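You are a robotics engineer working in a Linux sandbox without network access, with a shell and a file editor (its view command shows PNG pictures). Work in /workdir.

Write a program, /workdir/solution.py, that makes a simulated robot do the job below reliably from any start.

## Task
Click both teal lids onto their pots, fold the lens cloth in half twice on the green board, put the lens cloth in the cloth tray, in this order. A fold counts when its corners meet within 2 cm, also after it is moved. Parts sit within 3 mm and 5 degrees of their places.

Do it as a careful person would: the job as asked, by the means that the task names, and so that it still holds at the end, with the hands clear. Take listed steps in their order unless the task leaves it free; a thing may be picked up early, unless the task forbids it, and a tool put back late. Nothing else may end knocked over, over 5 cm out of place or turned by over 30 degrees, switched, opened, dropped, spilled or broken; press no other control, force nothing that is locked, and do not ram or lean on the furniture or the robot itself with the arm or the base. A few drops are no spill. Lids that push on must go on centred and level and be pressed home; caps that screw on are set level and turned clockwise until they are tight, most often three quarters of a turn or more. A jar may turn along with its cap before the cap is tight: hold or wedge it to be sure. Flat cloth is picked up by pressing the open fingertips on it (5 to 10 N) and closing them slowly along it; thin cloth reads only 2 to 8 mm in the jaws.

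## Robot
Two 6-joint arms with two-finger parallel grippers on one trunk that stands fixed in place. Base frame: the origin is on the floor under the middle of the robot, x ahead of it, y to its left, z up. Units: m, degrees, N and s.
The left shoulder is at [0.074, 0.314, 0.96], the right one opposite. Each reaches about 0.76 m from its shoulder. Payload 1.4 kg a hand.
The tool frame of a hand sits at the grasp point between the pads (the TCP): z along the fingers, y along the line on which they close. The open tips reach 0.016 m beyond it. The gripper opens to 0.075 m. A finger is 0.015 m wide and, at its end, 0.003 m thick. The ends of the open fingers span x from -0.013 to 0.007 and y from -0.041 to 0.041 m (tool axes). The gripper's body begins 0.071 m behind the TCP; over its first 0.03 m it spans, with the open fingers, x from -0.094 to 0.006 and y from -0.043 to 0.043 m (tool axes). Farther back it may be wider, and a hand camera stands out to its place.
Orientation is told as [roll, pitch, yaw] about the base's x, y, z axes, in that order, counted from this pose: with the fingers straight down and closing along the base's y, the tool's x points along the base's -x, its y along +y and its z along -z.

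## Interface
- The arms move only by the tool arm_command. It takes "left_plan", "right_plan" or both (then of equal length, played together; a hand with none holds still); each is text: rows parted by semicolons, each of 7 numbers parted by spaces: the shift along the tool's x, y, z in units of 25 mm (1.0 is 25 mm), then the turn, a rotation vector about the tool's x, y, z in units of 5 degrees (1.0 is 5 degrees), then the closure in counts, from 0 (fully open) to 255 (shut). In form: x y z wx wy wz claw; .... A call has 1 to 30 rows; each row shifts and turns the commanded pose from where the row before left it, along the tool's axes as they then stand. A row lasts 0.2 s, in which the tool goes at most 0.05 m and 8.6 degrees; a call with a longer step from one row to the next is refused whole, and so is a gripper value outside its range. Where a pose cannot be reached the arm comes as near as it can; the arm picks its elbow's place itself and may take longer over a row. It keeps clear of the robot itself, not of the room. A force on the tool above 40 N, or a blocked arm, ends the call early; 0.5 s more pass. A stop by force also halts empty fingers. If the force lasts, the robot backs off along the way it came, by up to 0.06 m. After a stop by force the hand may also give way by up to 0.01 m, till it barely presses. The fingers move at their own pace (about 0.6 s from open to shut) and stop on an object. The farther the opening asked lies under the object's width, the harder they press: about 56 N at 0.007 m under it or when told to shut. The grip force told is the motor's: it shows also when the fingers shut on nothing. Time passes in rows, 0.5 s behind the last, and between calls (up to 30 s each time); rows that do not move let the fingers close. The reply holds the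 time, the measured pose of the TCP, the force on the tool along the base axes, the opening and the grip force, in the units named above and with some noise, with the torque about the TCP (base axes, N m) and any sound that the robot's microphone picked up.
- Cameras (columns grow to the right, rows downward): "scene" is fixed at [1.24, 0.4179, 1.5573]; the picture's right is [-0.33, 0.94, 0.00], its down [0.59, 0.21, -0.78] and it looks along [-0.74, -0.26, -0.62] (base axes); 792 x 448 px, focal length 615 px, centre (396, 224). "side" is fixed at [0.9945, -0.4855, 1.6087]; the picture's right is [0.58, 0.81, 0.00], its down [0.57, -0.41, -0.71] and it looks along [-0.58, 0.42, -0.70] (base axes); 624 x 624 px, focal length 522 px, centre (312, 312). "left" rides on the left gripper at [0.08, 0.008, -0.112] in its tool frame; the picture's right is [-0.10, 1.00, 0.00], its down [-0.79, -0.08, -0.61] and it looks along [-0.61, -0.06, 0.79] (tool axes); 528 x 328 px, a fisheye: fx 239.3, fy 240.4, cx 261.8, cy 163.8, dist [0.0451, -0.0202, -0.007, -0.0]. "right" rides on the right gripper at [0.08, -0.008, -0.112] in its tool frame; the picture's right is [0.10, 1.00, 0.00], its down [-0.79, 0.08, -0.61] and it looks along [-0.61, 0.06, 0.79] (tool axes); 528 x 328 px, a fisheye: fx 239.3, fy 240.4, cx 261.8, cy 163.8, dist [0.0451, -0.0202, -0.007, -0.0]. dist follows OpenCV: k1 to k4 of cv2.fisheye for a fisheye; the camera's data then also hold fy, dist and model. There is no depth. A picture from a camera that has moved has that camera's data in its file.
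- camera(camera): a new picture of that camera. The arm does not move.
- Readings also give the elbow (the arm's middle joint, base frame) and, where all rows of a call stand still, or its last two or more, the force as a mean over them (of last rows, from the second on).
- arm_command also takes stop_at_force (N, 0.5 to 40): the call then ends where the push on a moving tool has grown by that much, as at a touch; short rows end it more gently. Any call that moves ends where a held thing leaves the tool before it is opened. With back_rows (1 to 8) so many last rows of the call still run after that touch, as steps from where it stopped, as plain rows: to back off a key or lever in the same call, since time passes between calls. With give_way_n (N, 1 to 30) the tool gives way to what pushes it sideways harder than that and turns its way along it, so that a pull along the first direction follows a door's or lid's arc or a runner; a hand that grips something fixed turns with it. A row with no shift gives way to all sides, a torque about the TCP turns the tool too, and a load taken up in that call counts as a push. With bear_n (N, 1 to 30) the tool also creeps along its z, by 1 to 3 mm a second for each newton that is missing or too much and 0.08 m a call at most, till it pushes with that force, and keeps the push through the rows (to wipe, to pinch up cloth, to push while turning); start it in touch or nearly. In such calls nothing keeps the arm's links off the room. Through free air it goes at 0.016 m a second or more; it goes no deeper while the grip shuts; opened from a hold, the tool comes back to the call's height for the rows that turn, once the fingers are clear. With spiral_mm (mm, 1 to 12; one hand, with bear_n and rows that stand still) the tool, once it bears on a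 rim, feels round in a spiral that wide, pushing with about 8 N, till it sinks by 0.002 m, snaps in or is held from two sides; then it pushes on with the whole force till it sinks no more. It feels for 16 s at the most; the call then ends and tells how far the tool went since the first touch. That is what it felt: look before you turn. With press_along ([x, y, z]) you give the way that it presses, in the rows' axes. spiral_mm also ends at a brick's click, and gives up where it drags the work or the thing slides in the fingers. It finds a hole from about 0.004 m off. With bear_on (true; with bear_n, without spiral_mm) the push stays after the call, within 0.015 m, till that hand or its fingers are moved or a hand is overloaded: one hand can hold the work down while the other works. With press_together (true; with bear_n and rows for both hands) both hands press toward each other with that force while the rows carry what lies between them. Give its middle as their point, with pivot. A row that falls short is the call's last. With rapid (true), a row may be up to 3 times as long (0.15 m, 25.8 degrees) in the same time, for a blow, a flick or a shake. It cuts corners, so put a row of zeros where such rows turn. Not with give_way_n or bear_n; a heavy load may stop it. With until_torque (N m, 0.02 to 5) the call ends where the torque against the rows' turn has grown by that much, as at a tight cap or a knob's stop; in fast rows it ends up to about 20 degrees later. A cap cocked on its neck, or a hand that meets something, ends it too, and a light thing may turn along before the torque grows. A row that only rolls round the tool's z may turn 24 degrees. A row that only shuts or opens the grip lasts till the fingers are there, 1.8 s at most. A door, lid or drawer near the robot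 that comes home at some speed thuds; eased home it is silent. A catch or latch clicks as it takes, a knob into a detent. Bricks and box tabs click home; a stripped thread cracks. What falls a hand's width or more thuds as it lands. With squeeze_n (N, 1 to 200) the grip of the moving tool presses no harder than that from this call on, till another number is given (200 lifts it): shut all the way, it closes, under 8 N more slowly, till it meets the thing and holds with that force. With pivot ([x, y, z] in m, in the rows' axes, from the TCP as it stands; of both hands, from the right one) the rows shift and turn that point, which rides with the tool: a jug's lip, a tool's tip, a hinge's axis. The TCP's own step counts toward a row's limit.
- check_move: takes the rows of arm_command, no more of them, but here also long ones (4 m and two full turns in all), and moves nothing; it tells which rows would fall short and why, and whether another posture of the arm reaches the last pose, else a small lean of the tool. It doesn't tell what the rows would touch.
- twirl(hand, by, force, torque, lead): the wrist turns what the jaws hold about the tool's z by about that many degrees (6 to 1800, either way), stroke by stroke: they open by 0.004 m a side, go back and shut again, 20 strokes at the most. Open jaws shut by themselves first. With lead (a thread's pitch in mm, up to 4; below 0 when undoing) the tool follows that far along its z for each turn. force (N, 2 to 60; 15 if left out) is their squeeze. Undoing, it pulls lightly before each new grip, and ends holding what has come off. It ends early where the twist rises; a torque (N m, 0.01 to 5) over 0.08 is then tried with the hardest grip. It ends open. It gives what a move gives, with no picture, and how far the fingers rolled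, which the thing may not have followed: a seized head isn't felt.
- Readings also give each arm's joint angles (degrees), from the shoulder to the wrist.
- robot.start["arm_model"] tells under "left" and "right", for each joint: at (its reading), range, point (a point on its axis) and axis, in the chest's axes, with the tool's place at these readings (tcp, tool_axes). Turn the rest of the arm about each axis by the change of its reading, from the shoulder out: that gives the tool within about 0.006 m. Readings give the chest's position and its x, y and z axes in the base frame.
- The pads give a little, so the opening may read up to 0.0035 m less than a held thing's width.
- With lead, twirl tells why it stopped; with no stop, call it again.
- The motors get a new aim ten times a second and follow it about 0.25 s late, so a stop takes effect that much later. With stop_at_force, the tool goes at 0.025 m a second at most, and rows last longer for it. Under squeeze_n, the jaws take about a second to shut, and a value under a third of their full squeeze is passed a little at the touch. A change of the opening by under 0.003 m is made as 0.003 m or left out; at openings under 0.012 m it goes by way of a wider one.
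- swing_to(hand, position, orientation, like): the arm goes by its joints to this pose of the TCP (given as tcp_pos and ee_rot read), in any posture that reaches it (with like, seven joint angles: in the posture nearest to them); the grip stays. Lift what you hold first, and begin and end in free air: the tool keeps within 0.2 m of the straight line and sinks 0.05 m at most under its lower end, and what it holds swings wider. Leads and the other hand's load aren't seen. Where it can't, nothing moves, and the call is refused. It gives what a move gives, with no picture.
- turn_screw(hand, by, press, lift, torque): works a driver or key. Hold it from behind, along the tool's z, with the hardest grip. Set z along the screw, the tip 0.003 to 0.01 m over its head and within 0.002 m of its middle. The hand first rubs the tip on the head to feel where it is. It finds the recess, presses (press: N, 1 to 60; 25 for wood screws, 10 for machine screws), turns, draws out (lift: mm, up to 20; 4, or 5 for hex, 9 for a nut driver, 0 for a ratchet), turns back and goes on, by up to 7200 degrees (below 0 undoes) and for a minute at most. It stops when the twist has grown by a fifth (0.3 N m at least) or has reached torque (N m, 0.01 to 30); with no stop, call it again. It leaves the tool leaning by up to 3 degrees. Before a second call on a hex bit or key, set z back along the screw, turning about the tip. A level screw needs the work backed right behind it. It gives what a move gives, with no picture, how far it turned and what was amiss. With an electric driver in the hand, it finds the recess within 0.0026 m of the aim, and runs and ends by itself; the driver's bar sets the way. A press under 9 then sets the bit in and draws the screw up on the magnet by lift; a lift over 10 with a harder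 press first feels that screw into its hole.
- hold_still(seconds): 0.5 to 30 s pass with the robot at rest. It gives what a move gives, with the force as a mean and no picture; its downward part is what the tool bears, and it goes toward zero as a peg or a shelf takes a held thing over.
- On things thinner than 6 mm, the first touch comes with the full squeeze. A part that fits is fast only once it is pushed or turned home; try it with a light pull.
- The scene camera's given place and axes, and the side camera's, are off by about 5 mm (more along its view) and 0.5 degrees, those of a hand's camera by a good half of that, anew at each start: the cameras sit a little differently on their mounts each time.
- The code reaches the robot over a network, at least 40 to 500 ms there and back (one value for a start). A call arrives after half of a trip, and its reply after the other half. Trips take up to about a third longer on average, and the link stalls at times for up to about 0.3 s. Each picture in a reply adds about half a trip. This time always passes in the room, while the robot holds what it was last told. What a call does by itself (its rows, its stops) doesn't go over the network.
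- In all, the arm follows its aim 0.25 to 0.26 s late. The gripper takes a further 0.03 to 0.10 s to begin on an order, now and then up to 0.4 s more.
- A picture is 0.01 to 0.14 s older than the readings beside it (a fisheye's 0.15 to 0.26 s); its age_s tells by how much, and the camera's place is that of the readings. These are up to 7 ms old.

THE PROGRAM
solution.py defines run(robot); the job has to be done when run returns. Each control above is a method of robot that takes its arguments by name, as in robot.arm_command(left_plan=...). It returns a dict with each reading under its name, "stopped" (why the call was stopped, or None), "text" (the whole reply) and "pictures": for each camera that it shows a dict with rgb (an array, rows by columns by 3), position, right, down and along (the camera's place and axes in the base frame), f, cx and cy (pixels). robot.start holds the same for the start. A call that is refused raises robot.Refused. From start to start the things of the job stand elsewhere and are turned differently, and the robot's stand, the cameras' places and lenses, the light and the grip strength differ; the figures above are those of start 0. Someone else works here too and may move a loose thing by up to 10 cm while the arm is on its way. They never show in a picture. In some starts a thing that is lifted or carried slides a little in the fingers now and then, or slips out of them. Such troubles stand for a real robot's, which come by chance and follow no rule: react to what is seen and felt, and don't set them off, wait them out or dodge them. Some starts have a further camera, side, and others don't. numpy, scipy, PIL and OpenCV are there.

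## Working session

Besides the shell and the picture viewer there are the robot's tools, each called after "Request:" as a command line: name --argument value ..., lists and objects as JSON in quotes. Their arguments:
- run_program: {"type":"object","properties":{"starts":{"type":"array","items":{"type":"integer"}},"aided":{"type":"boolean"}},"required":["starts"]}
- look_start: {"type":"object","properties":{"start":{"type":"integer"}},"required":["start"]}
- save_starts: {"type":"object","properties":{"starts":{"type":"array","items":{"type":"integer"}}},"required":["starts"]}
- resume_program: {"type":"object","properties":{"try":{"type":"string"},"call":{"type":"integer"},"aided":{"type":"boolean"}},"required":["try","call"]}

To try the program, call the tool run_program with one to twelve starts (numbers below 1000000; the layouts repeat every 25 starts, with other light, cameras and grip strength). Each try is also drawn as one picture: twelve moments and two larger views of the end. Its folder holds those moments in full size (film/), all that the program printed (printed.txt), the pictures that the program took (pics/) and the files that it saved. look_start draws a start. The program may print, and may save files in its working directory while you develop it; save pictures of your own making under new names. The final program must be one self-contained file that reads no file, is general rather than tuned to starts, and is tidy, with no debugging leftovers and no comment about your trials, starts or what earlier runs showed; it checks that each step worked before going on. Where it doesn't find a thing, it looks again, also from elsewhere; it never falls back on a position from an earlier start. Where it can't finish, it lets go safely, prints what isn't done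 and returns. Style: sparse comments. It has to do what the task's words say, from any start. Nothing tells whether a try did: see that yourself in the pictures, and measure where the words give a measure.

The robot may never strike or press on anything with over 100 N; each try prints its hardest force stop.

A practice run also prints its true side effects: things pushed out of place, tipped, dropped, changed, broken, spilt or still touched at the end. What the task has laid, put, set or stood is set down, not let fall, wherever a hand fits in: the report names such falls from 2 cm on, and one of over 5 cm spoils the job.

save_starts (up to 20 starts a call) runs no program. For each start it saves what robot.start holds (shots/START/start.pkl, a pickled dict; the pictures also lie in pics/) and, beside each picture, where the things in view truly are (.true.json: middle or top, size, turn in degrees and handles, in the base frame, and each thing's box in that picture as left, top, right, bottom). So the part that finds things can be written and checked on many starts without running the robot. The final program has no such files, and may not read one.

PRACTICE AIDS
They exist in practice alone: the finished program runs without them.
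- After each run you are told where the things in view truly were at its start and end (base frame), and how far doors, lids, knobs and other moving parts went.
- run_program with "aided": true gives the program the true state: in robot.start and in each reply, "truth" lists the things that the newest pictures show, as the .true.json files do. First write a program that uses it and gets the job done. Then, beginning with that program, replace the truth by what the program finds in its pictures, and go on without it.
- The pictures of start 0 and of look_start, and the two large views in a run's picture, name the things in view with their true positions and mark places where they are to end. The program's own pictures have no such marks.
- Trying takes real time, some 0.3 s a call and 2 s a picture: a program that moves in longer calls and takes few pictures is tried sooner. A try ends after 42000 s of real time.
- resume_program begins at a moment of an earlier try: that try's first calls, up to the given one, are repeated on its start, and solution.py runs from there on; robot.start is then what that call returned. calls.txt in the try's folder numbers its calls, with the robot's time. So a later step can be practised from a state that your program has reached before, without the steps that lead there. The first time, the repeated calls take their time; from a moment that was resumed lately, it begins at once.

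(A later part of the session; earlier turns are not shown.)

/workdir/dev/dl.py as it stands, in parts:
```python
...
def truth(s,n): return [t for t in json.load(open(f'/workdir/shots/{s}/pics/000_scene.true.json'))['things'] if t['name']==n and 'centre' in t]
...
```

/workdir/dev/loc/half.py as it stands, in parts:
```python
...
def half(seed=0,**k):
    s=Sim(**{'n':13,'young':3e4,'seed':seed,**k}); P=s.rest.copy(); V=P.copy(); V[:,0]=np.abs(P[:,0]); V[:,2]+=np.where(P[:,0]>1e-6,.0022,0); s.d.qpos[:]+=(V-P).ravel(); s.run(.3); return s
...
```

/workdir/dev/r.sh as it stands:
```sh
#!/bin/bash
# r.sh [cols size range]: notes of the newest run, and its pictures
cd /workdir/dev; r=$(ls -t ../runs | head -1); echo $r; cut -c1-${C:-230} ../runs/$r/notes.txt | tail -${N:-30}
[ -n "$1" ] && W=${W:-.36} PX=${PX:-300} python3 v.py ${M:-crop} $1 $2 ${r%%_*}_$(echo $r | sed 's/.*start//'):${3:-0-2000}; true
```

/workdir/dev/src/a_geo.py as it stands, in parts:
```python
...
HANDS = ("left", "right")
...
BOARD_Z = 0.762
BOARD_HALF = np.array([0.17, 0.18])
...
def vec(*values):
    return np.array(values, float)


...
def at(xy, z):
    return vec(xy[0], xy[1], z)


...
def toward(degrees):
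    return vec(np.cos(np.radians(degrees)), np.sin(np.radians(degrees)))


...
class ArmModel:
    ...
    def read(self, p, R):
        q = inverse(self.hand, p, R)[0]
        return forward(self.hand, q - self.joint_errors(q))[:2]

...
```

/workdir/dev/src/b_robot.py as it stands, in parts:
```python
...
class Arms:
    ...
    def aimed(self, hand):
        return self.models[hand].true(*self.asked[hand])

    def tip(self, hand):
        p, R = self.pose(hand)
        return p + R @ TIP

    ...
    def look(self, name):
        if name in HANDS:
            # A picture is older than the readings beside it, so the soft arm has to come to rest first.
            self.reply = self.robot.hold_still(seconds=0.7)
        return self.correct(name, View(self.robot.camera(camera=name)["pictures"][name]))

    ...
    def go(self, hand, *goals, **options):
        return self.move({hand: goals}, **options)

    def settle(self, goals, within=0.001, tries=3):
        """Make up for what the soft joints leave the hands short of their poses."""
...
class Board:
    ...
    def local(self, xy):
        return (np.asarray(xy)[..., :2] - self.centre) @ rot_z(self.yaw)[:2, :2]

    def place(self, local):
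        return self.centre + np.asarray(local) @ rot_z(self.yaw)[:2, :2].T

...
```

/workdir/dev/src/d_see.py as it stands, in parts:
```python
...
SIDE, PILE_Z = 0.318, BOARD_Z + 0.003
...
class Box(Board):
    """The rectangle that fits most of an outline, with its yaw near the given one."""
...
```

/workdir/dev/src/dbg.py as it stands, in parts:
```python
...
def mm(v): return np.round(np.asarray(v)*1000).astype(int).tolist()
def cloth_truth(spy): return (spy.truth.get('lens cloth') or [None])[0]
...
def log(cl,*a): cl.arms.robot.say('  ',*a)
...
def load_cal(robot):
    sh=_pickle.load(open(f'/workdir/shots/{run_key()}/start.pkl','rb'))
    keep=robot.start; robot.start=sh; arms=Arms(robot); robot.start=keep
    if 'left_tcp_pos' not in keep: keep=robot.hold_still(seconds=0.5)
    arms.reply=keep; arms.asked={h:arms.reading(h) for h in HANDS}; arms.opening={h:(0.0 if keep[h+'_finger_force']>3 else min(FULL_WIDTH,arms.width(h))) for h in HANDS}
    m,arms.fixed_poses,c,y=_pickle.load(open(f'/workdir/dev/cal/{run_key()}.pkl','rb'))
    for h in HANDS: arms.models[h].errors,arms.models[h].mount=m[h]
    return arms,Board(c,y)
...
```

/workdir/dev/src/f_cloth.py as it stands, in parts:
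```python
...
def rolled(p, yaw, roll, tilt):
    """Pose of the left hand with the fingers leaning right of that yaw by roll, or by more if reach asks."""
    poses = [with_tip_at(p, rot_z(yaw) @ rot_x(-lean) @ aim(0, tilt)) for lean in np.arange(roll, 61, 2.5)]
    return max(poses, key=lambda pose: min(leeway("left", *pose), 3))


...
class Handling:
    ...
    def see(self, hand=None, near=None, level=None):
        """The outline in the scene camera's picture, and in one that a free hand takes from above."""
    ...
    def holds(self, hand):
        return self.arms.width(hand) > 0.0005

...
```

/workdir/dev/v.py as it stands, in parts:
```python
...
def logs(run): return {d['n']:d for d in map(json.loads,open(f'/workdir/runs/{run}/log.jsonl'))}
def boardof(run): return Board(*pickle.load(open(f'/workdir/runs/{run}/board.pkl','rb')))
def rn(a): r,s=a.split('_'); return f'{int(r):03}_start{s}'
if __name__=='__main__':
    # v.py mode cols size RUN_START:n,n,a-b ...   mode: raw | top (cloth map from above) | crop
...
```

Request:
run_program --starts '[0,3,4,12,15,20,21,24,19,16,13,1]' --aided true

```text
start 0: the program ran to its end; ended at 304 s after 161 calls; force stops 0; side effects: none; picture: runs/131_start0/film.png
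truly, at the start (base frame, m): lens pad holder middle [0.554, 0.279, 0.774], turned -89.0 degrees; teal lid middle [0.434, 0.369, 0.756], turned -79.0 degrees; teal lid middle [0.454, 0.281, 0.756], turned -73.0 degrees; lens cloth middle [0.469, -0.308, 0.77], its own corners [[0.567, -0.278, 0.751], [0.519, -0.367, 0.751], [0.489, -0.356, 0.781], [0.36, -0.224, 0.751]], 30% lying open; green board top [0.494, -0.007, 0.762], turned -92.0 degrees; cloth tray top [0.45, 0.581, 0.754], turned -89.0 degrees; green board middle [0.494, -0.007, 0.756], turned -92.0 degrees; cloth tray middle [0.45, 0.581, 0.76], turned -89.0 degrees
truly, at the end (base frame, m): lens pad holder middle [0.552, 0.279, 0.774], turned -89.0 degrees; teal lid middle [0.553, 0.239, 0.797], turned -97.0 degrees; teal lid middle [0.551, 0.319, 0.797], turned -69.0 degrees; lens cloth middle [0.385, -0.206, 0.77], its own corners [[0.309, -0.193, 0.758], [0.408, -0.33, 0.773], [0.379, -0.128, 0.763], [0.459, -0.102, 0.763]], 30% lying open; green board top [0.494, -0.007, 0.762], turned -92.0 degrees; cloth tray top [0.45, 0.581, 0.754], turned -89.0 degrees; antistatic bag middle [0.38, -0.56, 0.761], turned -100.0 degrees; cloth tray middle [0.45, 0.581, 0.76], turned -89.0 degrees; grey instrument box middle [0.215, -0.725, 0.845], turned -86.0 degrees; antistatic bag middle [0.55, -0.535, 0.77], turned -78.0 degrees; stubby power driver middle [0.493, -0.675, 0.772], turned -28.0 degrees; relay middle [0.649, -0.296, 0.765], turned -82.0 degrees; capacitor middle [0.664, -0.379, 0.77], turned -82.0 degrees; terminal block middle [0.657, -0.338, 0.76], turned -82.0 degrees

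start 3: the program ran to its end; ended at 318 s after 183 calls; force stops 0; side effects: none; picture: runs/131_start3/film.png
truly, at the start (base frame, m): lens pad holder middle [0.497, 0.203, 0.774], turned -100.0 degrees; teal lid middle [0.386, 0.254, 0.756], turned -82.0 degrees; teal lid middle [0.368, 0.176, 0.756], turned -77.0 degrees; lens cloth middle [0.407, -0.404, 0.773], its own corners [[0.504, -0.349, 0.755], [0.487, -0.452, 0.751], [0.443, -0.432, 0.76], [0.308, -0.344, 0.751]], 25% lying open; green board top [0.461, -0.084, 0.762], turned -91.0 degrees; cloth tray top [0.391, 0.478, 0.754], turned -93.0 degrees; cloth tray middle [0.391, 0.478, 0.76], turned -93.0 degrees; green board middle [0.461, -0.084, 0.756], turned -91.0 degrees; memory chip middle [0.604, 0.594, 0.757], turned -90.0 degrees; microchip middle [0.604, 0.646, 0.757], turned -90.0 degrees
truly, at the end (base frame, m): lens pad holder middle [0.498, 0.204, 0.774], turned -100.0 degrees; teal lid middle [0.505, 0.243, 0.797], turned -83.0 degrees; teal lid middle [0.491, 0.164, 0.797], turned -40.0 degrees; lens cloth middle [0.442, -0.05, 0.763], its own corners [[0.514, 0.101, 0.762], [0.516, 0.106, 0.751], [0.515, -0.204, 0.763], [0.514, -0.211, 0.763]], 50% lying open; green board top [0.461, -0.084, 0.762], turned -91.0 degrees; cloth tray top [0.391, 0.478, 0.754], turned -93.0 degrees; cloth tray middle [0.391, 0.478, 0.76], turned -93.0 degrees; antistatic bag middle [0.33, -0.66, 0.761], turned -100.0 degrees; antistatic bag middle [0.5, -0.635, 0.77], turned -78.0 degrees; relay middle [0.599, -0.396, 0.765], turned -82.0 degrees; capacitor middle [0.614, -0.479, 0.77], turned -82.0 degrees; open parts tray middle [0.625, -0.435, 0.767], turned -82.0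 degrees; relay middle [0.635, -0.391, 0.765], turned -82.0 degrees; green board middle [0.461, -0.084, 0.756], turned -91.0 degrees; terminal block middle [0.639, -0.433, 0.76], turned -82.0 degrees; capacitor middle [0.647, -0.474, 0.77], turned -82.0 degrees

start 4: the program ran to its end; ended at 392 s after 269 calls; force stops 0; side effects: none; picture: runs/131_start4/film.png
truly, at the start (base frame, m): lens pad holder middle [0.509, 0.213, 0.774], turned 112.0 degrees; teal lid middle [0.382, 0.276, 0.756], turned -100.0 degrees; teal lid middle [0.393, 0.153, 0.756], turned -74.0 degrees; lens cloth middle [0.418, -0.41, 0.772], its own corners [[0.516, -0.393, 0.751], [0.463, -0.47, 0.752], [0.437, -0.455, 0.792], [0.312, -0.302, 0.751]], 30% lying open; green board top [0.468, -0.102, 0.762], turned -84.0 degrees; cloth tray top [0.385, 0.45, 0.754], turned -92.0 degrees; cloth tray middle [0.385, 0.45, 0.76], turned -92.0 degrees; green board middle [0.468, -0.102, 0.756], turned -84.0 degrees; memory chip middle [0.604, 0.594, 0.757], turned -90.0 degrees; microchip middle [0.604, 0.646, 0.757], turned -90.0 degrees
truly, at the end (base frame, m): lens pad holder middle [0.509, 0.213, 0.774], turned 112.0 degrees; teal lid middle [0.493, 0.25, 0.797], turned -99.0 degrees; teal lid middle [0.524, 0.176, 0.797], turned -66.0 degrees; lens cloth middle [0.378, 0.471, 0.757], its own corners [[0.454, 0.397, 0.76], [0.445, 0.408, 0.759], [0.448, 0.394, 0.755], [0.448, 0.392, 0.756]], 27% lying open; green board top [0.468, -0.102, 0.762], turned -84.0 degrees; cloth tray top [0.385, 0.45, 0.754], turned -92.0 degrees; cloth tray middle [0.385, 0.45, 0.76], turned -92.0 degrees; antistatic bag middle [0.33, -0.66, 0.761], turned -100.0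 degrees; relay middle [0.599, -0.396, 0.765], turned -82.0 degrees; antistatic bag middle [0.5, -0.635, 0.77], turned -78.0 degrees; terminal block middle [0.607, -0.438, 0.76], turned -82.0 degrees; capacitor middle [0.614, -0.479, 0.77], turned -82.0 degrees; open parts tray middle [0.625, -0.435, 0.767], turned -82.0 degrees; relay middle [0.635, -0.391, 0.765], turned -82.0 degrees; green board middle [0.468, -0.102, 0.756], turned -84.0 degrees; terminal block middle [0.639, -0.433, 0.76], turned -82.0 degrees

start 12: the program ran to its end; ended at 350 s after 179 calls; force stops 0; side effects: none; picture: runs/131_start12/film.png
truly, at the start (base frame, m): lens pad holder middle [0.552, 0.231, 0.774], turned -78.0 degrees; teal lid middle [0.455, 0.271, 0.756], turned -86.0 degrees; teal lid middle [0.425, 0.176, 0.756], turned -93.0 degrees; lens cloth middle [0.48, -0.369, 0.771], its own corners [[0.58, -0.324, 0.772], [0.554, -0.421, 0.751], [0.51, -0.39, 0.765], [0.357, -0.313, 0.753]], 27% lying open; green board top [0.511, -0.067, 0.762], turned -97.0 degrees; cloth tray top [0.45, 0.444, 0.754], turned -92.0 degrees; cloth tray middle [0.45, 0.444, 0.76], turned -92.0 degrees; green board middle [0.511, -0.067, 0.756], turned -97.0 degrees
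truly, at the end (base frame, m): lens pad holder middle [0.551, 0.231, 0.774], turned -78.0 degrees; teal lid middle [0.559, 0.192, 0.797], turned -90.0 degrees; teal lid middle [0.543, 0.271, 0.797], turned -86.0 degrees; lens cloth middle [0.465, -0.246, 0.767], its own corners [[0.416, -0.102, 0.776], [0.508, -0.09, 0.771], [0.441, -0.35, 0.751], [0.488, -0.296, 0.751]], 32% lying open; green board top [0.511, -0.067, 0.762], turned -97.0 degrees; cloth tray top [0.45, 0.444, 0.754], turned -92.0 degrees; cloth tray middle [0.45, 0.444, 0.76], turned -92.0 degrees; antistatic bag middle [0.38, -0.66, 0.761], turned -100.0 degrees; antistatic bag middle [0.55, -0.635, 0.77], turned -78.0 degrees; relay middle [0.649, -0.396, 0.765], turned -82.0 degrees

start 15: the program ran to its end; ended at 227 s after 141 calls; force stops 0; side effects: none; picture: runs/131_start15/film.png
truly, at the start (base frame, m): lens pad holder middle [0.625, 0.175, 0.774], turned -124.0 degrees; teal lid middle [0.493, 0.21, 0.756], turned -78.0 degrees; teal lid middle [0.496, 0.124, 0.756], turned -116.0 degrees; lens cloth middle [0.484, -0.417, 0.768], its own corners [[0.585, -0.372, 0.754], [0.545, -0.48, 0.751], [0.49, -0.46, 0.78], [0.359, -0.347, 0.751]], 31% lying open; green board top [0.561, -0.125, 0.762], turned -90.0 degrees; cloth tray top [0.52, 0.414, 0.754], turned -92.0 degrees; cloth tray middle [0.52, 0.414, 0.76], turned -92.0 degrees; green board middle [0.561, -0.125, 0.756], turned -90.0 degrees
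truly, at the end (base frame, m): lens pad holder middle [0.623, 0.176, 0.774], turned -124.0 degrees; teal lid middle [0.645, 0.209, 0.797], turned -78.0 degrees; teal lid middle [0.601, 0.143, 0.797], turned -111.0 degrees; lens cloth middle [0.503, -0.133, 0.764], its own corners [[0.67, 0.007, 0.763], [0.42, 0.022, 0.768], [0.387, -0.28, 0.784], [0.621, -0.3, 0.763]], 84% lying open; green board top [0.561, -0.125, 0.762], turned -90.0 degrees; cloth tray top [0.52, 0.414, 0.754], turned -92.0 degrees; cloth tray middle [0.52, 0.414, 0.76], turned -92.0 degrees; antistatic bag middle [0.43, -0.71, 0.761], turned -100.0 degrees

start 20: the program ran to its end; ended at 218 s after 119 calls; force stops 0; side effects: none; picture: runs/131_start20/film.png
truly, at the start (base frame, m): lens pad holder middle [0.555, 0.238, 0.774], turned -90.0 degrees; teal lid middle [0.425, 0.248, 0.756], turned -89.0 degrees; teal lid middle [0.451, 0.178, 0.756], turned -94.0 degrees; lens cloth middle [0.459, -0.35, 0.768], its own corners [[0.558, -0.321, 0.76], [0.531, -0.405, 0.751], [0.473, -0.389, 0.785], [0.388, -0.283, 0.751]], 27% lying open; green board top [0.52, -0.065, 0.762], turned -95.0 degrees; cloth tray top [0.465, 0.473, 0.754], turned -84.0 degrees; cloth tray middle [0.465, 0.473, 0.76], turned -84.0 degrees; green board middle [0.52, -0.065, 0.756], turned -95.0 degrees
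truly, at the end (base frame, m): lens pad holder middle [0.553, 0.238, 0.774], turned -90.0 degrees; teal lid middle [0.553, 0.278, 0.797], turned -81.0 degrees; teal lid middle [0.554, 0.198, 0.797], turned -89.0 degrees; lens cloth middle [0.325, -0.177, 0.733], its own corners [[0.309, -0.13, 0.759], [0.311, -0.086, 0.562], [0.406, -0.076, 0.763], [0.378, -0.366, 0.751]], 32% lying open; green board top [0.52, -0.065, 0.762], turned -95.0 degrees; cloth tray top [0.465, 0.473, 0.754], turned -84.0 degrees; cloth tray middle [0.465, 0.473, 0.76], turned -84.0 degrees; antistatic bag middle [0.38, -0.66, 0.761], turned -100.0 degrees; antistatic bag middle [0.55, -0.635, 0.77], turned -78.0 degrees; relay middle [0.649, -0.396, 0.765], turned -82.0 degrees; terminal block middle [0.657, -0.438, 0.76], turned -82.0 degrees

start 21: the program ran to its end; ended at 515 s after 335 calls; force stops 0; side effects: none; picture: runs/131_start21/film.png
truly, at the start (base frame, m): lens pad holder middle [0.592, 0.104, 0.774], turned -84.0 degrees; teal lid middle [0.48, 0.151, 0.756], turned -83.0 degrees; teal lid middle [0.494, 0.071, 0.756], turned -98.0 degrees; lens cloth middle [0.509, -0.508, 0.771], its own corners [[0.616, -0.493, 0.759], [0.571, -0.564, 0.751], [0.506, -0.561, 0.781], [0.426, -0.425, 0.751]], 29% lying open; green board top [0.546, -0.179, 0.762], turned -93.0 degrees; cloth tray top [0.546, 0.337, 0.754], turned -92.0 degrees; cloth tray middle [0.546, 0.337, 0.76], turned -92.0 degrees; green board middle [0.546, -0.179, 0.756], turned -93.0 degrees
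truly, at the end (base frame, m): lens pad holder middle [0.588, 0.108, 0.774], turned -87.0 degrees; teal lid middle [0.59, 0.068, 0.797], turned -84.0 degrees; teal lid middle [0.586, 0.148, 0.797], turned -91.0 degrees; lens cloth middle [0.541, 0.363, 0.757], its own corners [[0.599, 0.27, 0.763], [0.539, 0.36, 0.758], [0.605, 0.277, 0.755], [0.605, 0.278, 0.756]], 26% lying open; green board top [0.546, -0.18, 0.762], turned -93.0 degrees; cloth tray top [0.546, 0.337, 0.754], turned -92.0 degrees; cloth tray middle [0.546, 0.337, 0.76], turned -92.0 degrees; green board middle [0.546, -0.18, 0.756], turned -93.0 degrees

start 24: the program ran to its end; ended at 377 s after 240 calls; force stops 0; side effects: none; picture: runs/131_start24/film.png
truly, at the start (base frame, m): lens pad holder middle [0.57, 0.094, 0.774], turned 37.0 degrees; teal lid middle [0.449, 0.153, 0.756], turned -80.0 degrees; teal lid middle [0.442, 0.064, 0.756], turned -69.0 degrees; lens cloth middle [0.465, -0.514, 0.769], its own corners [[0.581, -0.49, 0.755], [0.527, -0.573, 0.752], [0.473, -0.557, 0.779], [0.388, -0.417, 0.751]], 30% lying open; green board top [0.526, -0.183, 0.762], turned -90.0 degrees; cloth tray top [0.461, 0.348, 0.754], turned -83.0 degrees; cloth tray middle [0.461, 0.348, 0.76], turned -83.0 degrees; green board middle [0.526, -0.183, 0.756], turned -90.0 degrees; memory chip middle [0.654, 0.494, 0.757], turned -90.0 degrees; microchip middle [0.654, 0.546, 0.757], turned -90.0 degrees
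truly, at the end (base frame, m): lens pad holder middle [0.568, 0.095, 0.774], turned 37.0 degrees; teal lid middle [0.536, 0.07, 0.797], turned -85.0 degrees; teal lid middle [0.6, 0.119, 0.797], turned -54.0 degrees; lens cloth middle [0.455, 0.368, 0.757], its own corners [[0.533, 0.293, 0.759], [0.455, 0.341, 0.757], [0.533, 0.3, 0.755], [0.534, 0.297, 0.756]], 26% lying open; green board top [0.526, -0.184, 0.762], turned -90.0 degrees; cloth tray top [0.461, 0.348, 0.754], turned -83.0 degrees; cloth tray middle [0.461, 0.348, 0.76], turned -83.0 degrees; green board middle [0.526, -0.184, 0.756], turned -90.0 degrees; antistatic bag middle [0.38, -0.76, 0.761], turned -100.0 degrees

start 19: the program ran to its end; ended at 303 s after 180 calls; force stops 0; side effects: optics cloth on the floor; picture: runs/131_start19/film.png
truly, at the start (base frame, m): lens pad holder middle [0.496, 0.174, 0.774], turned -95.0 degrees; teal lid middle [0.415, 0.212, 0.756], turned -89.0 degrees; teal lid middle [0.392, 0.139, 0.756], turned -104.0 degrees; lens cloth middle [0.41, -0.452, 0.769], its own corners [[0.499, -0.392, 0.759], [0.487, -0.495, 0.751], [0.446, -0.485, 0.782], [0.296, -0.39, 0.751]], 29% lying open; green board top [0.461, -0.132, 0.762], turned -94.0 degrees; cloth tray top [0.413, 0.402, 0.754], turned -80.0 degrees; green board middle [0.461, -0.132, 0.756], turned -94.0 degrees; cloth tray middle [0.413, 0.402, 0.76], turned -80.0 degrees; memory chip middle [0.604, 0.544, 0.757], turned -90.0 degrees; microchip middle [0.604, 0.596, 0.757], turned -90.0 degrees; chip tray middle [0.62, 0.57, 0.753], turned -90.0 degrees
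truly, at the end (base frame, m): lens pad holder middle [0.494, 0.175, 0.774], turned -95.0 degrees; teal lid middle [0.497, 0.215, 0.797], turned -87.0 degrees; teal lid middle [0.49, 0.135, 0.797], turned -98.0 degrees; lens cloth middle [0.237, -0.339, 0.012], its own corners [[0.164, -0.181, 0.001], [0.272, -0.317, 0.001], [0.126, -0.442, 0.001], [0.224, -0.385, 0.046]], 24% lying open; green board top [0.461, -0.132, 0.762], turned -94.0 degrees; cloth tray top [0.413, 0.402, 0.754], turned -80.0 degrees; cloth tray middle [0.413, 0.402, 0.76], turned -80.0 degrees; antistatic bag middle [0.33, -0.71, 0.761], turned -100.0 degrees; relay middle [0.599, -0.446, 0.765], turned -82.0 degrees; green board middle [0.461, -0.132, 0.756], turned -94.0 degrees; terminal block middle [0.607, -0.488, 0.76], turned -82.0 degrees; antistatic bag middle [0.5, -0.685, 0.77], turned -78.0 degrees; capacitor middle [0.614, -0.529, 0.77], turned -82.0 degrees; memory chip middle [0.604, 0.544, 0.757], turned -90.0 degrees; open parts tray middle [0.625, -0.485, 0.767], turned -82.0 degrees; relay middle [0.635, -0.441, 0.765], turned -82.0 degrees

start 16: the program ran to its end; ended at 397 s after 261 calls; force stops 0; side effects: none; picture: runs/131_start16/film.png
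truly, at the start (base frame, m): lens pad holder middle [0.506, 0.173, 0.774], turned 57.0 degrees; teal lid middle [0.371, 0.213, 0.756], turned -93.0 degrees; teal lid middle [0.397, 0.137, 0.756], turned -98.0 degrees; lens cloth middle [0.422, -0.41, 0.771], its own corners [[0.513, -0.365, 0.751], [0.475, -0.455, 0.752], [0.446, -0.436, 0.781], [0.31, -0.323, 0.751]], 28% lying open; green board top [0.469, -0.115, 0.762], turned -89.0 degrees; cloth tray top [0.413, 0.415, 0.754], turned -79.0 degrees; green board middle [0.469, -0.115, 0.756], turned -89.0 degrees; cloth tray middle [0.413, 0.415, 0.76], turned -79.0 degrees; memory chip middle [0.604, 0.544, 0.757], turned -90.0 degrees
truly, at the end (base frame, m): lens pad holder middle [0.505, 0.174, 0.774], turned 57.0 degrees; teal lid middle [0.484, 0.14, 0.797], turned -106.0 degrees; teal lid middle [0.527, 0.207, 0.797], turned -84.0 degrees; lens cloth middle [0.367, -0.109, 0.77], its own corners [[0.297, 0.036, 0.777], [0.351, -0.045, 0.784], [0.541, -0.161, 0.763], [0.271, -0.263, 0.751]], 51% lying open; green board top [0.469, -0.115, 0.762], turned -89.0 degrees; cloth tray top [0.413, 0.415, 0.754], turned -79.0 degrees; cloth tray middle [0.413, 0.415, 0.76], turned -79.0 degrees; antistatic bag middle [0.33, -0.71, 0.761], turned -100.0 degrees; relay middle [0.599, -0.446, 0.765], turned -82.0 degrees; terminal block middle [0.607, -0.488, 0.76], turned -82.0 degrees; green board middle [0.469, -0.115, 0.756], turned -89.0 degrees; antistatic bag middle [0.5, -0.685, 0.77], turned -78.0 degrees; memory chip middle [0.604, 0.544, 0.757], turned -90.0 degrees; capacitor middle [0.614, -0.529, 0.77], turned -82.0 degrees; open parts tray middle [0.625, -0.485, 0.767], turned -82.0 degrees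; relay middle [0.635, -0.441, 0.765], turned -82.0 degrees

start 13: the program ran to its end; ended at 446 s after 271 calls; force stops 0; side effects: none; picture: runs/131_start13/film.png
truly, at the start (base frame, m): lens pad holder middle [0.567, 0.143, 0.774], turned -164.0 degrees; teal lid middle [0.437, 0.227, 0.756], turned -71.0 degrees; teal lid middle [0.419, 0.128, 0.756], turned -97.0 degrees; lens cloth middle [0.481, -0.441, 0.768], its own corners [[0.567, -0.403, 0.752], [0.531, -0.49, 0.751], [0.526, -0.483, 0.77], [0.37, -0.373, 0.751]], 27% lying open; green board top [0.518, -0.159, 0.762], turned -94.0 degrees; cloth tray top [0.495, 0.399, 0.754], turned -86.0 degrees; green board middle [0.518, -0.159, 0.756], turned -94.0 degrees; cloth tray middle [0.495, 0.399, 0.76], turned -86.0 degrees; relay middle [0.649, -0.446, 0.765], turned -82.0 degrees
truly, at the end (base frame, m): lens pad holder middle [0.565, 0.143, 0.774], turned -164.0 degrees; teal lid middle [0.603, 0.155, 0.797], turned -76.0 degrees; teal lid middle [0.527, 0.132, 0.797], turned -105.0 degrees; lens cloth middle [0.475, 0.419, 0.757], its own corners [[0.552, 0.345, 0.761], [0.553, 0.357, 0.759], [0.557, 0.351, 0.755], [0.556, 0.352, 0.756]], 27% lying open; green board top [0.518, -0.159, 0.762], turned -94.0 degrees; cloth tray top [0.495, 0.399, 0.754], turned -86.0 degrees; cloth tray middle [0.495, 0.399, 0.76], turned -86.0 degrees; antistatic bag middle [0.38, -0.71, 0.761], turned -100.0 degrees; green board middle [0.518, -0.159, 0.756], turned -94.0 degrees; relay middle [0.649, -0.446, 0.765], turned -82.0 degrees; terminal block middle [0.657, -0.488, 0.76], turned -82.0 degrees

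start 1: the program ran to its end; ended at 471 s after 246 calls; force stops 0; side effects: none; picture: runs/131_start1/film.png
truly, at the start (base frame, m): lens pad holder middle [0.57, 0.207, 0.774], turned -174.0 degrees; teal lid middle [0.435, 0.271, 0.756], turned -92.0 degrees; teal lid middle [0.438, 0.196, 0.756], turned -101.0 degrees; lens cloth middle [0.444, -0.437, 0.768], its own corners [[0.548, -0.41, 0.761], [0.513, -0.496, 0.751], [0.434, -0.479, 0.784], [0.344, -0.369, 0.751]], 29% lying open; green board top [0.519, -0.055, 0.762], turned -92.0 degrees; cloth tray top [0.485, 0.452, 0.754], turned -93.0 degrees; green board middle [0.519, -0.055, 0.756], turned -92.0 degrees; cloth tray middle [0.485, 0.452, 0.76], turned -93.0 degrees
truly, at the end (base frame, m): lens pad holder middle [0.567, 0.207, 0.774], turned -173.0 degrees; teal lid middle [0.607, 0.212, 0.797], turned -67.0 degrees; teal lid middle [0.528, 0.203, 0.797], turned -97.0 degrees; lens cloth middle [0.463, 0.054, 0.769], its own corners [[0.526, -0.031, 0.773], [0.527, -0.027, 0.772], [0.536, -0.013, 0.763], [0.52, -0.022, 0.766]], 25% lying open; green board top [0.518, -0.056, 0.762], turned -92.0 degrees; cloth tray top [0.485, 0.452, 0.754], turned -93.0 degrees; cloth tray middle [0.485, 0.452, 0.76], turned -93.0 degrees; antistatic bag middle [0.38, -0.66, 0.761], turned -100.0 degrees; antistatic bag middle [0.55, -0.635, 0.77], turned -78.0 degrees; relay middle [0.649, -0.396, 0.765], turned -82.0 degrees; terminal block middle [0.657, -0.438, 0.76], turned -82.0 degrees
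```

```bash
cd /workdir/dev; python3 st.py - 131; cat > cn.sh <<'E'
#!/bin/bash
# cn.sh regex run starts-regex : compact notes, one line per start
python3 /workdir/dev/st.py "$1" $2 | grep -E "^[0-9]+_(${3:-[0-9_]+}) " | sed -e 's/^[0-9]*_//' -e 's/ t[0-9][0-9]* */ /' -e 's/ [lr]:w[0-9.]*//g' -e 's/runs\[[^]]*\]//g' -e 's/ wx\[[^]]*\] wy\[[^]]*\]//' -e 's/ \[\[.*\]\]//' -e 's/ shift.*\] w/ w/' -e 's/\. *[-0-9]*\. *[-0-9]*\.\]//' -e 's/, /,/g' -e "${S:-s/ open [0-9.]*//}" | cut -c1-${C:-140} | awk '$1!=p{printf "\n%s:",$1; p=$1} {$1=""; printf "%s;", $0}' | cut -c1-${L:-1800}; echo
E
chmod +x cn.sh; ./cn.sh '(layed|half|faces|drawn|laid|quarter|hang|tray|STOP|CRASH)' 131 '4|13|21|24|1|3'
```

```text
   0 lids@73 pTp^p X[107]stopped in row 7 (righ| pTTT X[155]no corner came out| t t295
   1 lids@148 pTTTp^pFFpp l l H20[199] Q23[234] Q23[241] X[242]the second fold is une| t t461
   3 lids@93 pTp^mpFFpp l H12[161] X[179]the fingers did not ge| t t310
   4 lids@92 mpTp^mpFFpmp l H8[195] Q24[230] Q24[237] TT17[268]| t t388
  12 lids@90 p X[82]stopped in row 11 (rig| pTT X[119]no corner came out| pTTTT X[173]no corner came out| t t340
  13 lids@156 pTp^pFFpp l l H6[195] Q17[230] Q17[237] TT12[270]| t t441
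  15 lids@90 mpTp^pFFF X[137]did not spread flat| t t222
  16 lids@148 pTp^m X[173]out of reach in row 1 | mpTp^pFFF X[257]did not spread flat| t t392
  19 lids@164 pTTTT X[174]no corner came out| t t294
  20 lids@81 pTTTT X[113]no corner came out| t t208
  21 lids@203 pTp^pFFmpp l l H2[260] Q108[294] Q108[301] TT108[334]| t t511
  24 lids@98 pTp^pFFpp l l H6[164] Q91[199] Q91[206] TT92[239]| t t372

1: [185] STOP out of reach in row 12 (row 12: the arm would meet the other arm; short by 0.017 m and 0.0 [0.0063,0.0017]; [187] layed excess -7 box[165,312] at[-62,25] yaw3 rag7 pairs [1,-4,1] [12,-22,-7] span 301 top 32; [190] STOP out of reach in row 12 (row 12: the arm would meet the other arm; short by 0.017 m and 0.0 [0.0063,0.0017]; [192] layed excess -1 box[165,311] at[-65,31] yaw2 rag9 pairs [2,-3,1] [-16,-2,12] span 311 top 28; [199] half box[159,311] at[-65,32] yaw1 rag9 jut 8 pairs [2,-7,0] [-18,-4,8] span 311 top 23; [213] faces z 3 [0,-1,1] w 0.0019; [219] drawn [-65,-52] 2 172 7 tip [-56,246] top 90; [222] drawn [-60,20] 5 172 6 tip [-55,315] top 92; [224] drawn [-59,32] 6 171 5 tip [-57,328] top 90; [228] laid off [2,-3] reach 143 roll -11 GAP 26 rel[[-3,-4],[1,0],[9,7],[-8,-3]] top 45; [234] quarter box[173,152] at[-71,102] yaw-2 rag12 jut -2 GAP 23 rel[[-1,-8],[0,-4],[8,11],[-7,1]] top 42; [241] quarter box[170,154] at[-66,101] yaw-2 rag14 jut -2 GAP 23 rel[[-1,-8],[0,-4],[8,11],[-7,1]] top 42;
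3: [154] layed excess 2 box[161,323] at[-23,34] yaw-1 rag4 pairs [0,-7,9] [-2,-9,0] span 311 top 19; [161] half box[159,323] at[-23,34] yaw-1 rag2 jut 16 pairs [0,-8,9] [-1,-9,0] span 312 top 11; [176] faces z 25 [-21,8,-22] w 0.0;
4: [188] layed excess -1 box[154,322] at[-17,31] yaw1 rag7 pairs [-3,-1,0] [-5,-7,0] span 312 top 20; [195] half box[161,319] at[-22,32] yaw-1 rag2 jut 11 pairs [-2,-2,-1] [-5,-7,0] span 312 top 15; [209] faces z 4 [0,0,0] w 0.0017; [215] drawn [-22,-43] -1 163 2 tip [-12,244] top 90; [218] drawn [-23,17] 0 164 2 tip [-12,306] top 92; [220] drawn [-23,32] 0 164 2 tip [-12,321] top 91; [224] laid off [2,-1] reach 142 roll -9 GAP 26 rel[[5,0],[-4,16],[1,-6],[-1,-10]] top 21; [230] quarter box[160,158] at[-23,115] yaw0 rag3 jut 14 GAP 24 rel[[5,-1],[-3,15],[0,-5],[-2,-9]] top 18; [237] quarter box[162,160] at[-22,115] yaw-0 rag2 jut 15 GAP 24 rel[[5,-1],[-3,15],[0,-5],[-2,-9]] top 18; [252] faces z 4 [1,0,0] w 0.0041; [256] hang GAP 22 rel[[5,-1,4],[-5,14,-1],[0,-5,-4],[0,-8,1]] top 46; [258] hang GAP 21 rel[[4,-3,1],[-2,13,4],[-1,-4,-3],[-1,-7,-3]] top 49; [260] hang GAP 17 rel[[5,-1,3],[-3,11,2],[-1,-4,-3],[-1,-6,-2]] top 26; [262] laid [1,75] GAP 17 rel[[5,-1],[-3,11],[-1,-4],[-1,-6]] top 26; [268] tray box[163,168] at[-39,593] yaw-7 rag6 in tray [-12,27] truly [-9,20] GAP 17 rel[[5,-1],[-3,11],[-1,-4],[-1,-6]] top 8;
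13: [80] STOP stopped in row 6 (left hand): the held thing left the tool; the commanded pose is now the [0.027]; [184] layed excess 7 box[162,319] at[-66,39] yaw0 rag8 pairs [1,-2,0] [3,-2,-1] span 314 top 27; [188] layed excess -1 box[163,317] at[-65,31] yaw-1 rag7 pairs [-3,-1,-1] [4,-1,-1] span 316 top 26; [195] half box[158,319] at[-69,33] yaw2 rag4 jut 13 pairs [5,-4,1] [1,-5,-1] span 316 top 13; [210] faces z 3 [2,-1,1] w 0.0019; [216] drawn [-68,-43] 1 159 4 tip [-69,244] top 92; [218] drawn [-70,20] 1 160 4 tip [-69,306] top 93; [220] drawn [-72,35] 1 161 4 tip [-68,320] top 94; [224] laid off [1,-1] reach 141 roll 2 GAP 39 rel[[-4,5],[-1,5],[4,-7],[2,-3]] top 37; [230] quarter box[162,155] at[-72,103] yaw-0 rag3 jut 0 GAP 17 rel[[-3,-10],[3,5],[1,0],[0,5]] top 21; [237] quarter box[162,154] at[-72,103] yaw-0 rag3 jut 0 GAP 17 rel[[-3,-10],[3,5],[1,0],[0,5]] top 21; [252] faces z 5 [1,0,1] w 0.0034; [257] hang GAP 14 rel[[-3,-6,6],[0,5,-1],[2,-2,-2],[1,2,-3]] top 41; [260] hang GAP 12 rel[[-2,-7,1],[0,4,3],[1,0,-2],[1,2,-1]] top 46; [262] hang GAP 11 rel[[-2,-6,4],[-2,5,1],[2,0,-3],[1,1,-2]] top 26; [264] laid [-2,74] GAP 11 rel[[-2,-6],[-2,5],[2,0],[1,1]] top 26; [270] tray box[160,165] at[-95,576] yaw8 rag4 in tray [-16,23] truly [-5,17] GAP 12 rel[[-2,-6],[-2,6],[3,0],[1,1]] top 11;
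21: [38] STOP stopped in row 5 (left hand): the arm was blocked; the commanded pose is now the measured [0.0506]; [249] layed excess 7 box[167,314] at[-71,39] yaw0 rag9 pairs [-2,-1,-6] [-1,-4,0] span 308 top 27; [253] layed excess 1 box[167,314] at[-70,33] yaw-0 rag9 pairs [0,-1,2] [-1,-4,0] span 310 top 23; [260] half box[158,316] at[-70,34] yaw1 rag3 jut 12 pairs [-2,-1,1] [-1,-2,0] span 311 top 11; [275] faces z 7 [-1,-2,0] w 0.0022; [280] drawn [-75,-35] -2 157 5 tip [-61,245] top 91; [282] drawn [-75,20] -1 160 6 tip [-62,300] top 89; [284] drawn [-75,33] -1 162 7 tip [-62,312] top 90; [288] laid off [2,-2] reach 139 roll 16 GAP 93 rel[[20,-5],[-53,43],[16,-20],[18,-18]] top 32; [294] quarter box[163,164] at[-74,103] yaw1 rag5 jut 5 GAP 108 rel[[21,-26],[-55,50],[16,-13],[19,-11]] top 22; [301] quarter box[163,164] at[-74,103] yaw1 rag4 jut 5 GAP 108 rel[[21,-26],[-55,50],[16,-13],[19,-11]] top 22; [316] faces z 7 [-1,-2,0] w 0.0022; [321] hang GAP 108 rel[[17,-22,9],[-55,56,-10],[18,-18,0],[20,-16,0]] top 38; [324] hang GAP 88 rel[[6,-22,9],[-35,53,-8],[13,-17,-2],[16,-15,0]] top 41; [326] hang GAP 109 rel[[14,-25,5],[-53,61,-1],[20,-18,-3],[19,-17,-2]] top 24; [328] laid [0,74] GAP 109 rel[[14,-25],[-53,61],[20,-18],[19,-17]] top 23; [334] tray box[167,171] at[-40,540] yaw-6 rag8 in tray [-14,19] truly [-18,31] GAP 108 rel[[14,-25],[-53,60],[19,-18],[19,-17]] top 14;
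24: [153] layed excess 6 box[133,324] at[-52,38] yaw-1 rag35 pairs [1,-1,-1] [0,-3,6] span 314 top 31; [157] layed excess 1 box[134,324] at[-51,33] yaw-2 rag34 pairs [1,-2,-1] [-1,-2,1] span 315 top 28; [164] half box[159,322] at[-66,33] yaw-1 rag3 jut 14 pairs [5,-4,0] [-1,-1,-1] span 317 top 10; [177] faces z 6 [0,1,0] w 0.002; [183] drawn [-67,-46] -1 159 2 tip [-54,245] top 90; [186] drawn [-67,17] -1 160 2 tip [-54,309] top 91; [189] drawn [-67,34] 0 159 3 tip [-56,326] top 89; [193] laid off [-1,-2] reach 142 roll 16 GAP 83 rel[[6,-11],[-50,30],[21,-10],[23,-10]] top 42; [199] quarter box[161,167] at[-67,102] yaw-2 rag3 jut 5 GAP 91 rel[[16,-25],[-55,32],[18,-4],[20,-4]] top 21; [206] quarter box[162,166] at[-66,102] yaw-2 rag2 jut 5 GAP 91 rel[[16,-25],[-55,32],[18,-4],[20,-4]] top 21; [221] faces z 5 [-1,-2,0] w 0.0026; [226] hang GAP 90 rel[[18,-14,9],[-57,33,-7],[19,-10,-2],[21,-10,0]] top 41; [229] hang GAP 92 rel[[20,-15,-5],[-59,27,17],[20,-5,-6],[20,-8,-6]] top 46; [231] hang GAP 91 rel[[19,-15,2],[-58,33,0],[19,-8,-2],[20,-11,-1]] top 24; [233] laid [-1,74] GAP 91 rel[[19,-15],[-58,33],[19,-8],[20,-11]] top 24; [239] tray box[156,172] at[-76,568] yaw4 rag4 in tray [-7,31] truly [-25,25] GAP 92 rel[[19,-15],[-59,33],[19,-8],[20,-11]] top 13;
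```

```bash
cd /workdir/dev; cat > src/g_u.py <<'E'

def reheld(cl):
    cl.held={h:0. for h in HANDS if cl.arms.opening[h]==0 and cl.holds(h)}
    cl.arms.look('scene'); t=cl.arms.robot.truth.get('teal lid',[]); cl.pots=[vec(*l['centre'][:2]) for l in t]
def flaps(cl,fold):
    cl.arms.look('scene'); P=np.array(cloth_truth(cl.arms.robot)['own_corners']); return np.c_[fold.local(P),P[:,2]-BOARD_Z]
def flips(cl,variants,aside=.012,reach=.142,half=.16,steps=False):
    a=cl.arms; h='left'; reheld(cl); home=a.aimed(h); B=cl.board
    for name,pts in variants.items():
        rim=cl.see(level=PILE_Z).rim; box=Box(rim[B.local(rim)[:,1]<BOARD_HALF[1]-.06],B.yaw); fold=Board(box.place((0,-box.half[1]))+half*toward(box.yaw+90),box.yaw)
        P=flaps(cl,fold); k=np.argsort(P[:,1]); out=[]
        path=[rolled(at(fold.place((aside+x,-y*reach)),BOARD_Z+z*reach),fold.yaw+w,r,t) for x,y,z,r,t,w in pts]
        for seg in ([path[:3]]+[[p] for p in path[3:]] if steps else [path]):
            a.go(h,*seg,step=.02,rest=1); P=flaps(cl,fold); tip=np.r_[fold.local(a.tip(h)),a.tip(h)[2]-BOARD_Z]; out.append(mm(P[k[2:]]-tip))
        log(cl,name,'base',mm(P[k[:2],:2]),'tip',mm(tip),str(out).replace(' ',''))
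        a.go(h,*path[-2::-1],home,step=.025,rest=1); a.settle({h:home},.002,1)
def chord(xs=(0,0,0,0,0,0,0),rs=(35,25,15,5,0,-5,-10),ts=(25,)*7,ws=(0,)*7,yz=((-.55,.7),(-.35,.85),(0,.98),(.35,.9),(.58,.55),(.84,.27),(1,.13))):
    return [(x,y,z,r,t,w) for x,(y,z),r,t,w in zip(xs,yz,rs,ts,ws)]
E
./x 'flips(cl,{"now":chord(),"tilt45":chord(ts=(25,25,30,40,45,45,45)),"sweep":chord(xs=(0,0,.02,.04,.05,.025,0))},steps=True)' g_u.py
```

```text
built
```

Request:
resume_program --try "131_start24" --call 189 --aided true

```text
start 24: the program ran to its end; ended at 343 s after 43 calls; force stops 0; side effects: optics cloth is still touched; picture: runs/132_start24/film.png
truly, at the start (base frame, m): lens pad holder middle [0.57, 0.094, 0.774], turned 37.0 degrees; teal lid middle [0.449, 0.153, 0.756], turned -80.0 degrees; teal lid middle [0.442, 0.064, 0.756], turned -69.0 degrees; lens cloth middle [0.465, -0.514, 0.769], its own corners [[0.581, -0.49, 0.755], [0.527, -0.573, 0.752], [0.473, -0.557, 0.779], [0.388, -0.417, 0.751]], 30% lying open; green board top [0.526, -0.183, 0.762], turned -90.0 degrees; cloth tray top [0.461, 0.348, 0.754], turned -83.0 degrees; cloth tray middle [0.461, 0.348, 0.76], turned -83.0 degrees; green board middle [0.526, -0.183, 0.756], turned -90.0 degrees; memory chip middle [0.654, 0.494, 0.757], turned -90.0 degrees; microchip middle [0.654, 0.546, 0.757], turned -90.0 degrees
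truly, at the end (base frame, m): lens pad holder middle [0.568, 0.095, 0.774], turned 37.0 degrees; teal lid middle [0.536, 0.07, 0.797], turned -85.0 degrees; teal lid middle [0.6, 0.119, 0.797], turned -54.0 degrees; lens cloth middle [0.463, 0.009, 0.781], its own corners [[0.519, 0.158, 0.818], [0.499, 0.146, 0.8], [0.535, -0.143, 0.763], [0.54, -0.142, 0.763]], 44% lying open; green board top [0.526, -0.183, 0.762], turned -90.0 degrees; cloth tray top [0.461, 0.348, 0.754], turned -83.0 degrees; cloth tray middle [0.461, 0.348, 0.76], turned -83.0 degrees; green board middle [0.526, -0.183, 0.756], turned -90.0 degrees; memory chip middle [0.654, 0.494, 0.757], turned -90.0 degrees; chip tray middle [0.67, 0.52, 0.753], turned -90.0 degrees; memory chip middle [0.686, 0.52, 0.757], turned -90.0 degrees; antistatic bag middle [0.38, -0.76, 0.761], turned -100.0 degrees; microchip middle [0.654, 0.546, 0.757], turned -90.0 degrees
```

```bash
cd /workdir/dev; C=400 W=.4 ./r.sh 7 250
```

```text
132_start24
[13] t307    now base [[58, -148], [61, -148]] tip [15, -142, 24] [[[-17,41,-24],[39,31,0]],[[-21,38,-25],[45,16,1]],[[2,48,-26],[46,17,-1]],[[-17,32,-31],[47,8,3]],[[-24,38,-21],[45,4,0]]]
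[27] t322    tilt45 base [[59, -148], [65, -150]] tip [15, -138, 27] [[[-18,34,-30],[41,26,3]],[[-23,25,-30],[40,23,13]],[[-20,24,-32],[39,20,18]],[[-21,33,-31],[39,16,18]],[[-18,39,-24],[40,10,22]]]
[41] t337    sweep base [[56, -148], [61, -150]] tip [14, -141, 19] [[[-14,40,-28],[42,25,-4]],[[-29,31,-26],[44,23,-3]],[[-31,27,-29],[45,21,-3]],[[-21,32,-30],[47,14,4]],[[-18,41,-16],[28,12,27]]]
```

View /workdir/dev/s1.png

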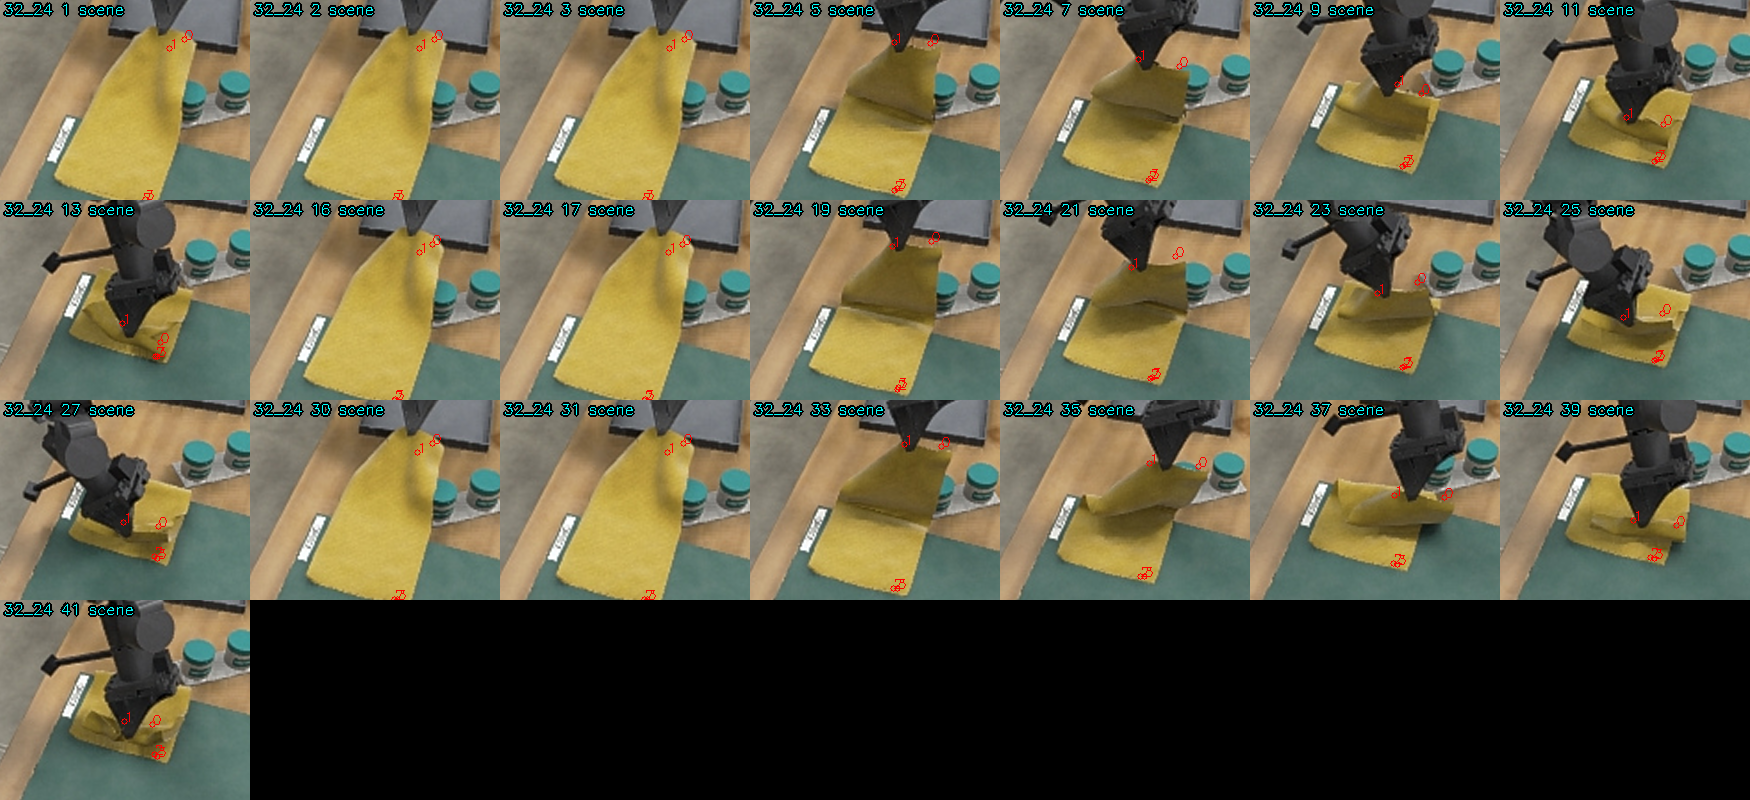

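```bash
cd /workdir/dev; cat > t56.py <<'E'
import sys
exec(open('v.py').read().split("if __name__")[0])
for a in sys.argv[1:]:
    run,rg=a.split(':'); lo,hi=map(int,rg.split('-')); L=logs(rn(run)); B=boardof(rn(run)); last=None; out=[]
    for n in range(lo,hi+1):
        d=L[n]; T=[t for t in d['truth'] if t['name']=='lens cloth']
        if d['call']!='camera' or not T: continue
        P=np.array(T[0]['own_corners']); P=np.c_[B.local(P),P[:,2]-BOARD_Z]
        if last is None: k=np.argsort(P[:,1])[2:]
        last=1; tcp=np.array(d['left_tcp_pos']); t=np.r_[B.local(tcp),tcp[2]-BOARD_Z]
        out.append(f"{n}:{mm(P[k]-t)}".replace(' ',''))
    print(run,*out)
E
python3 t56.py 131_4:205-224 131_13:206-224 131_1:209-228 131_21:271-288 131_24:173-193; PX=330 W=.4 python3 v.py crop 6 280 131_24:174,177,183 131_21:272,275,280 131_4:206,209,215 131_13:207,210,216 131_3:173-176 131_24:199 131_21:294
```

```text
Traceback (most recent call last):
  File "/workdir/dev/t56.py", line 10, in <module>
    last=1; tcp=np.array(d['left_tcp_pos']); t=np.r_[B.local(tcp),tcp[2]-BOARD_Z]
                         ~^^^^^^^^^^^^^^^^
KeyError: 'left_tcp_pos'
```

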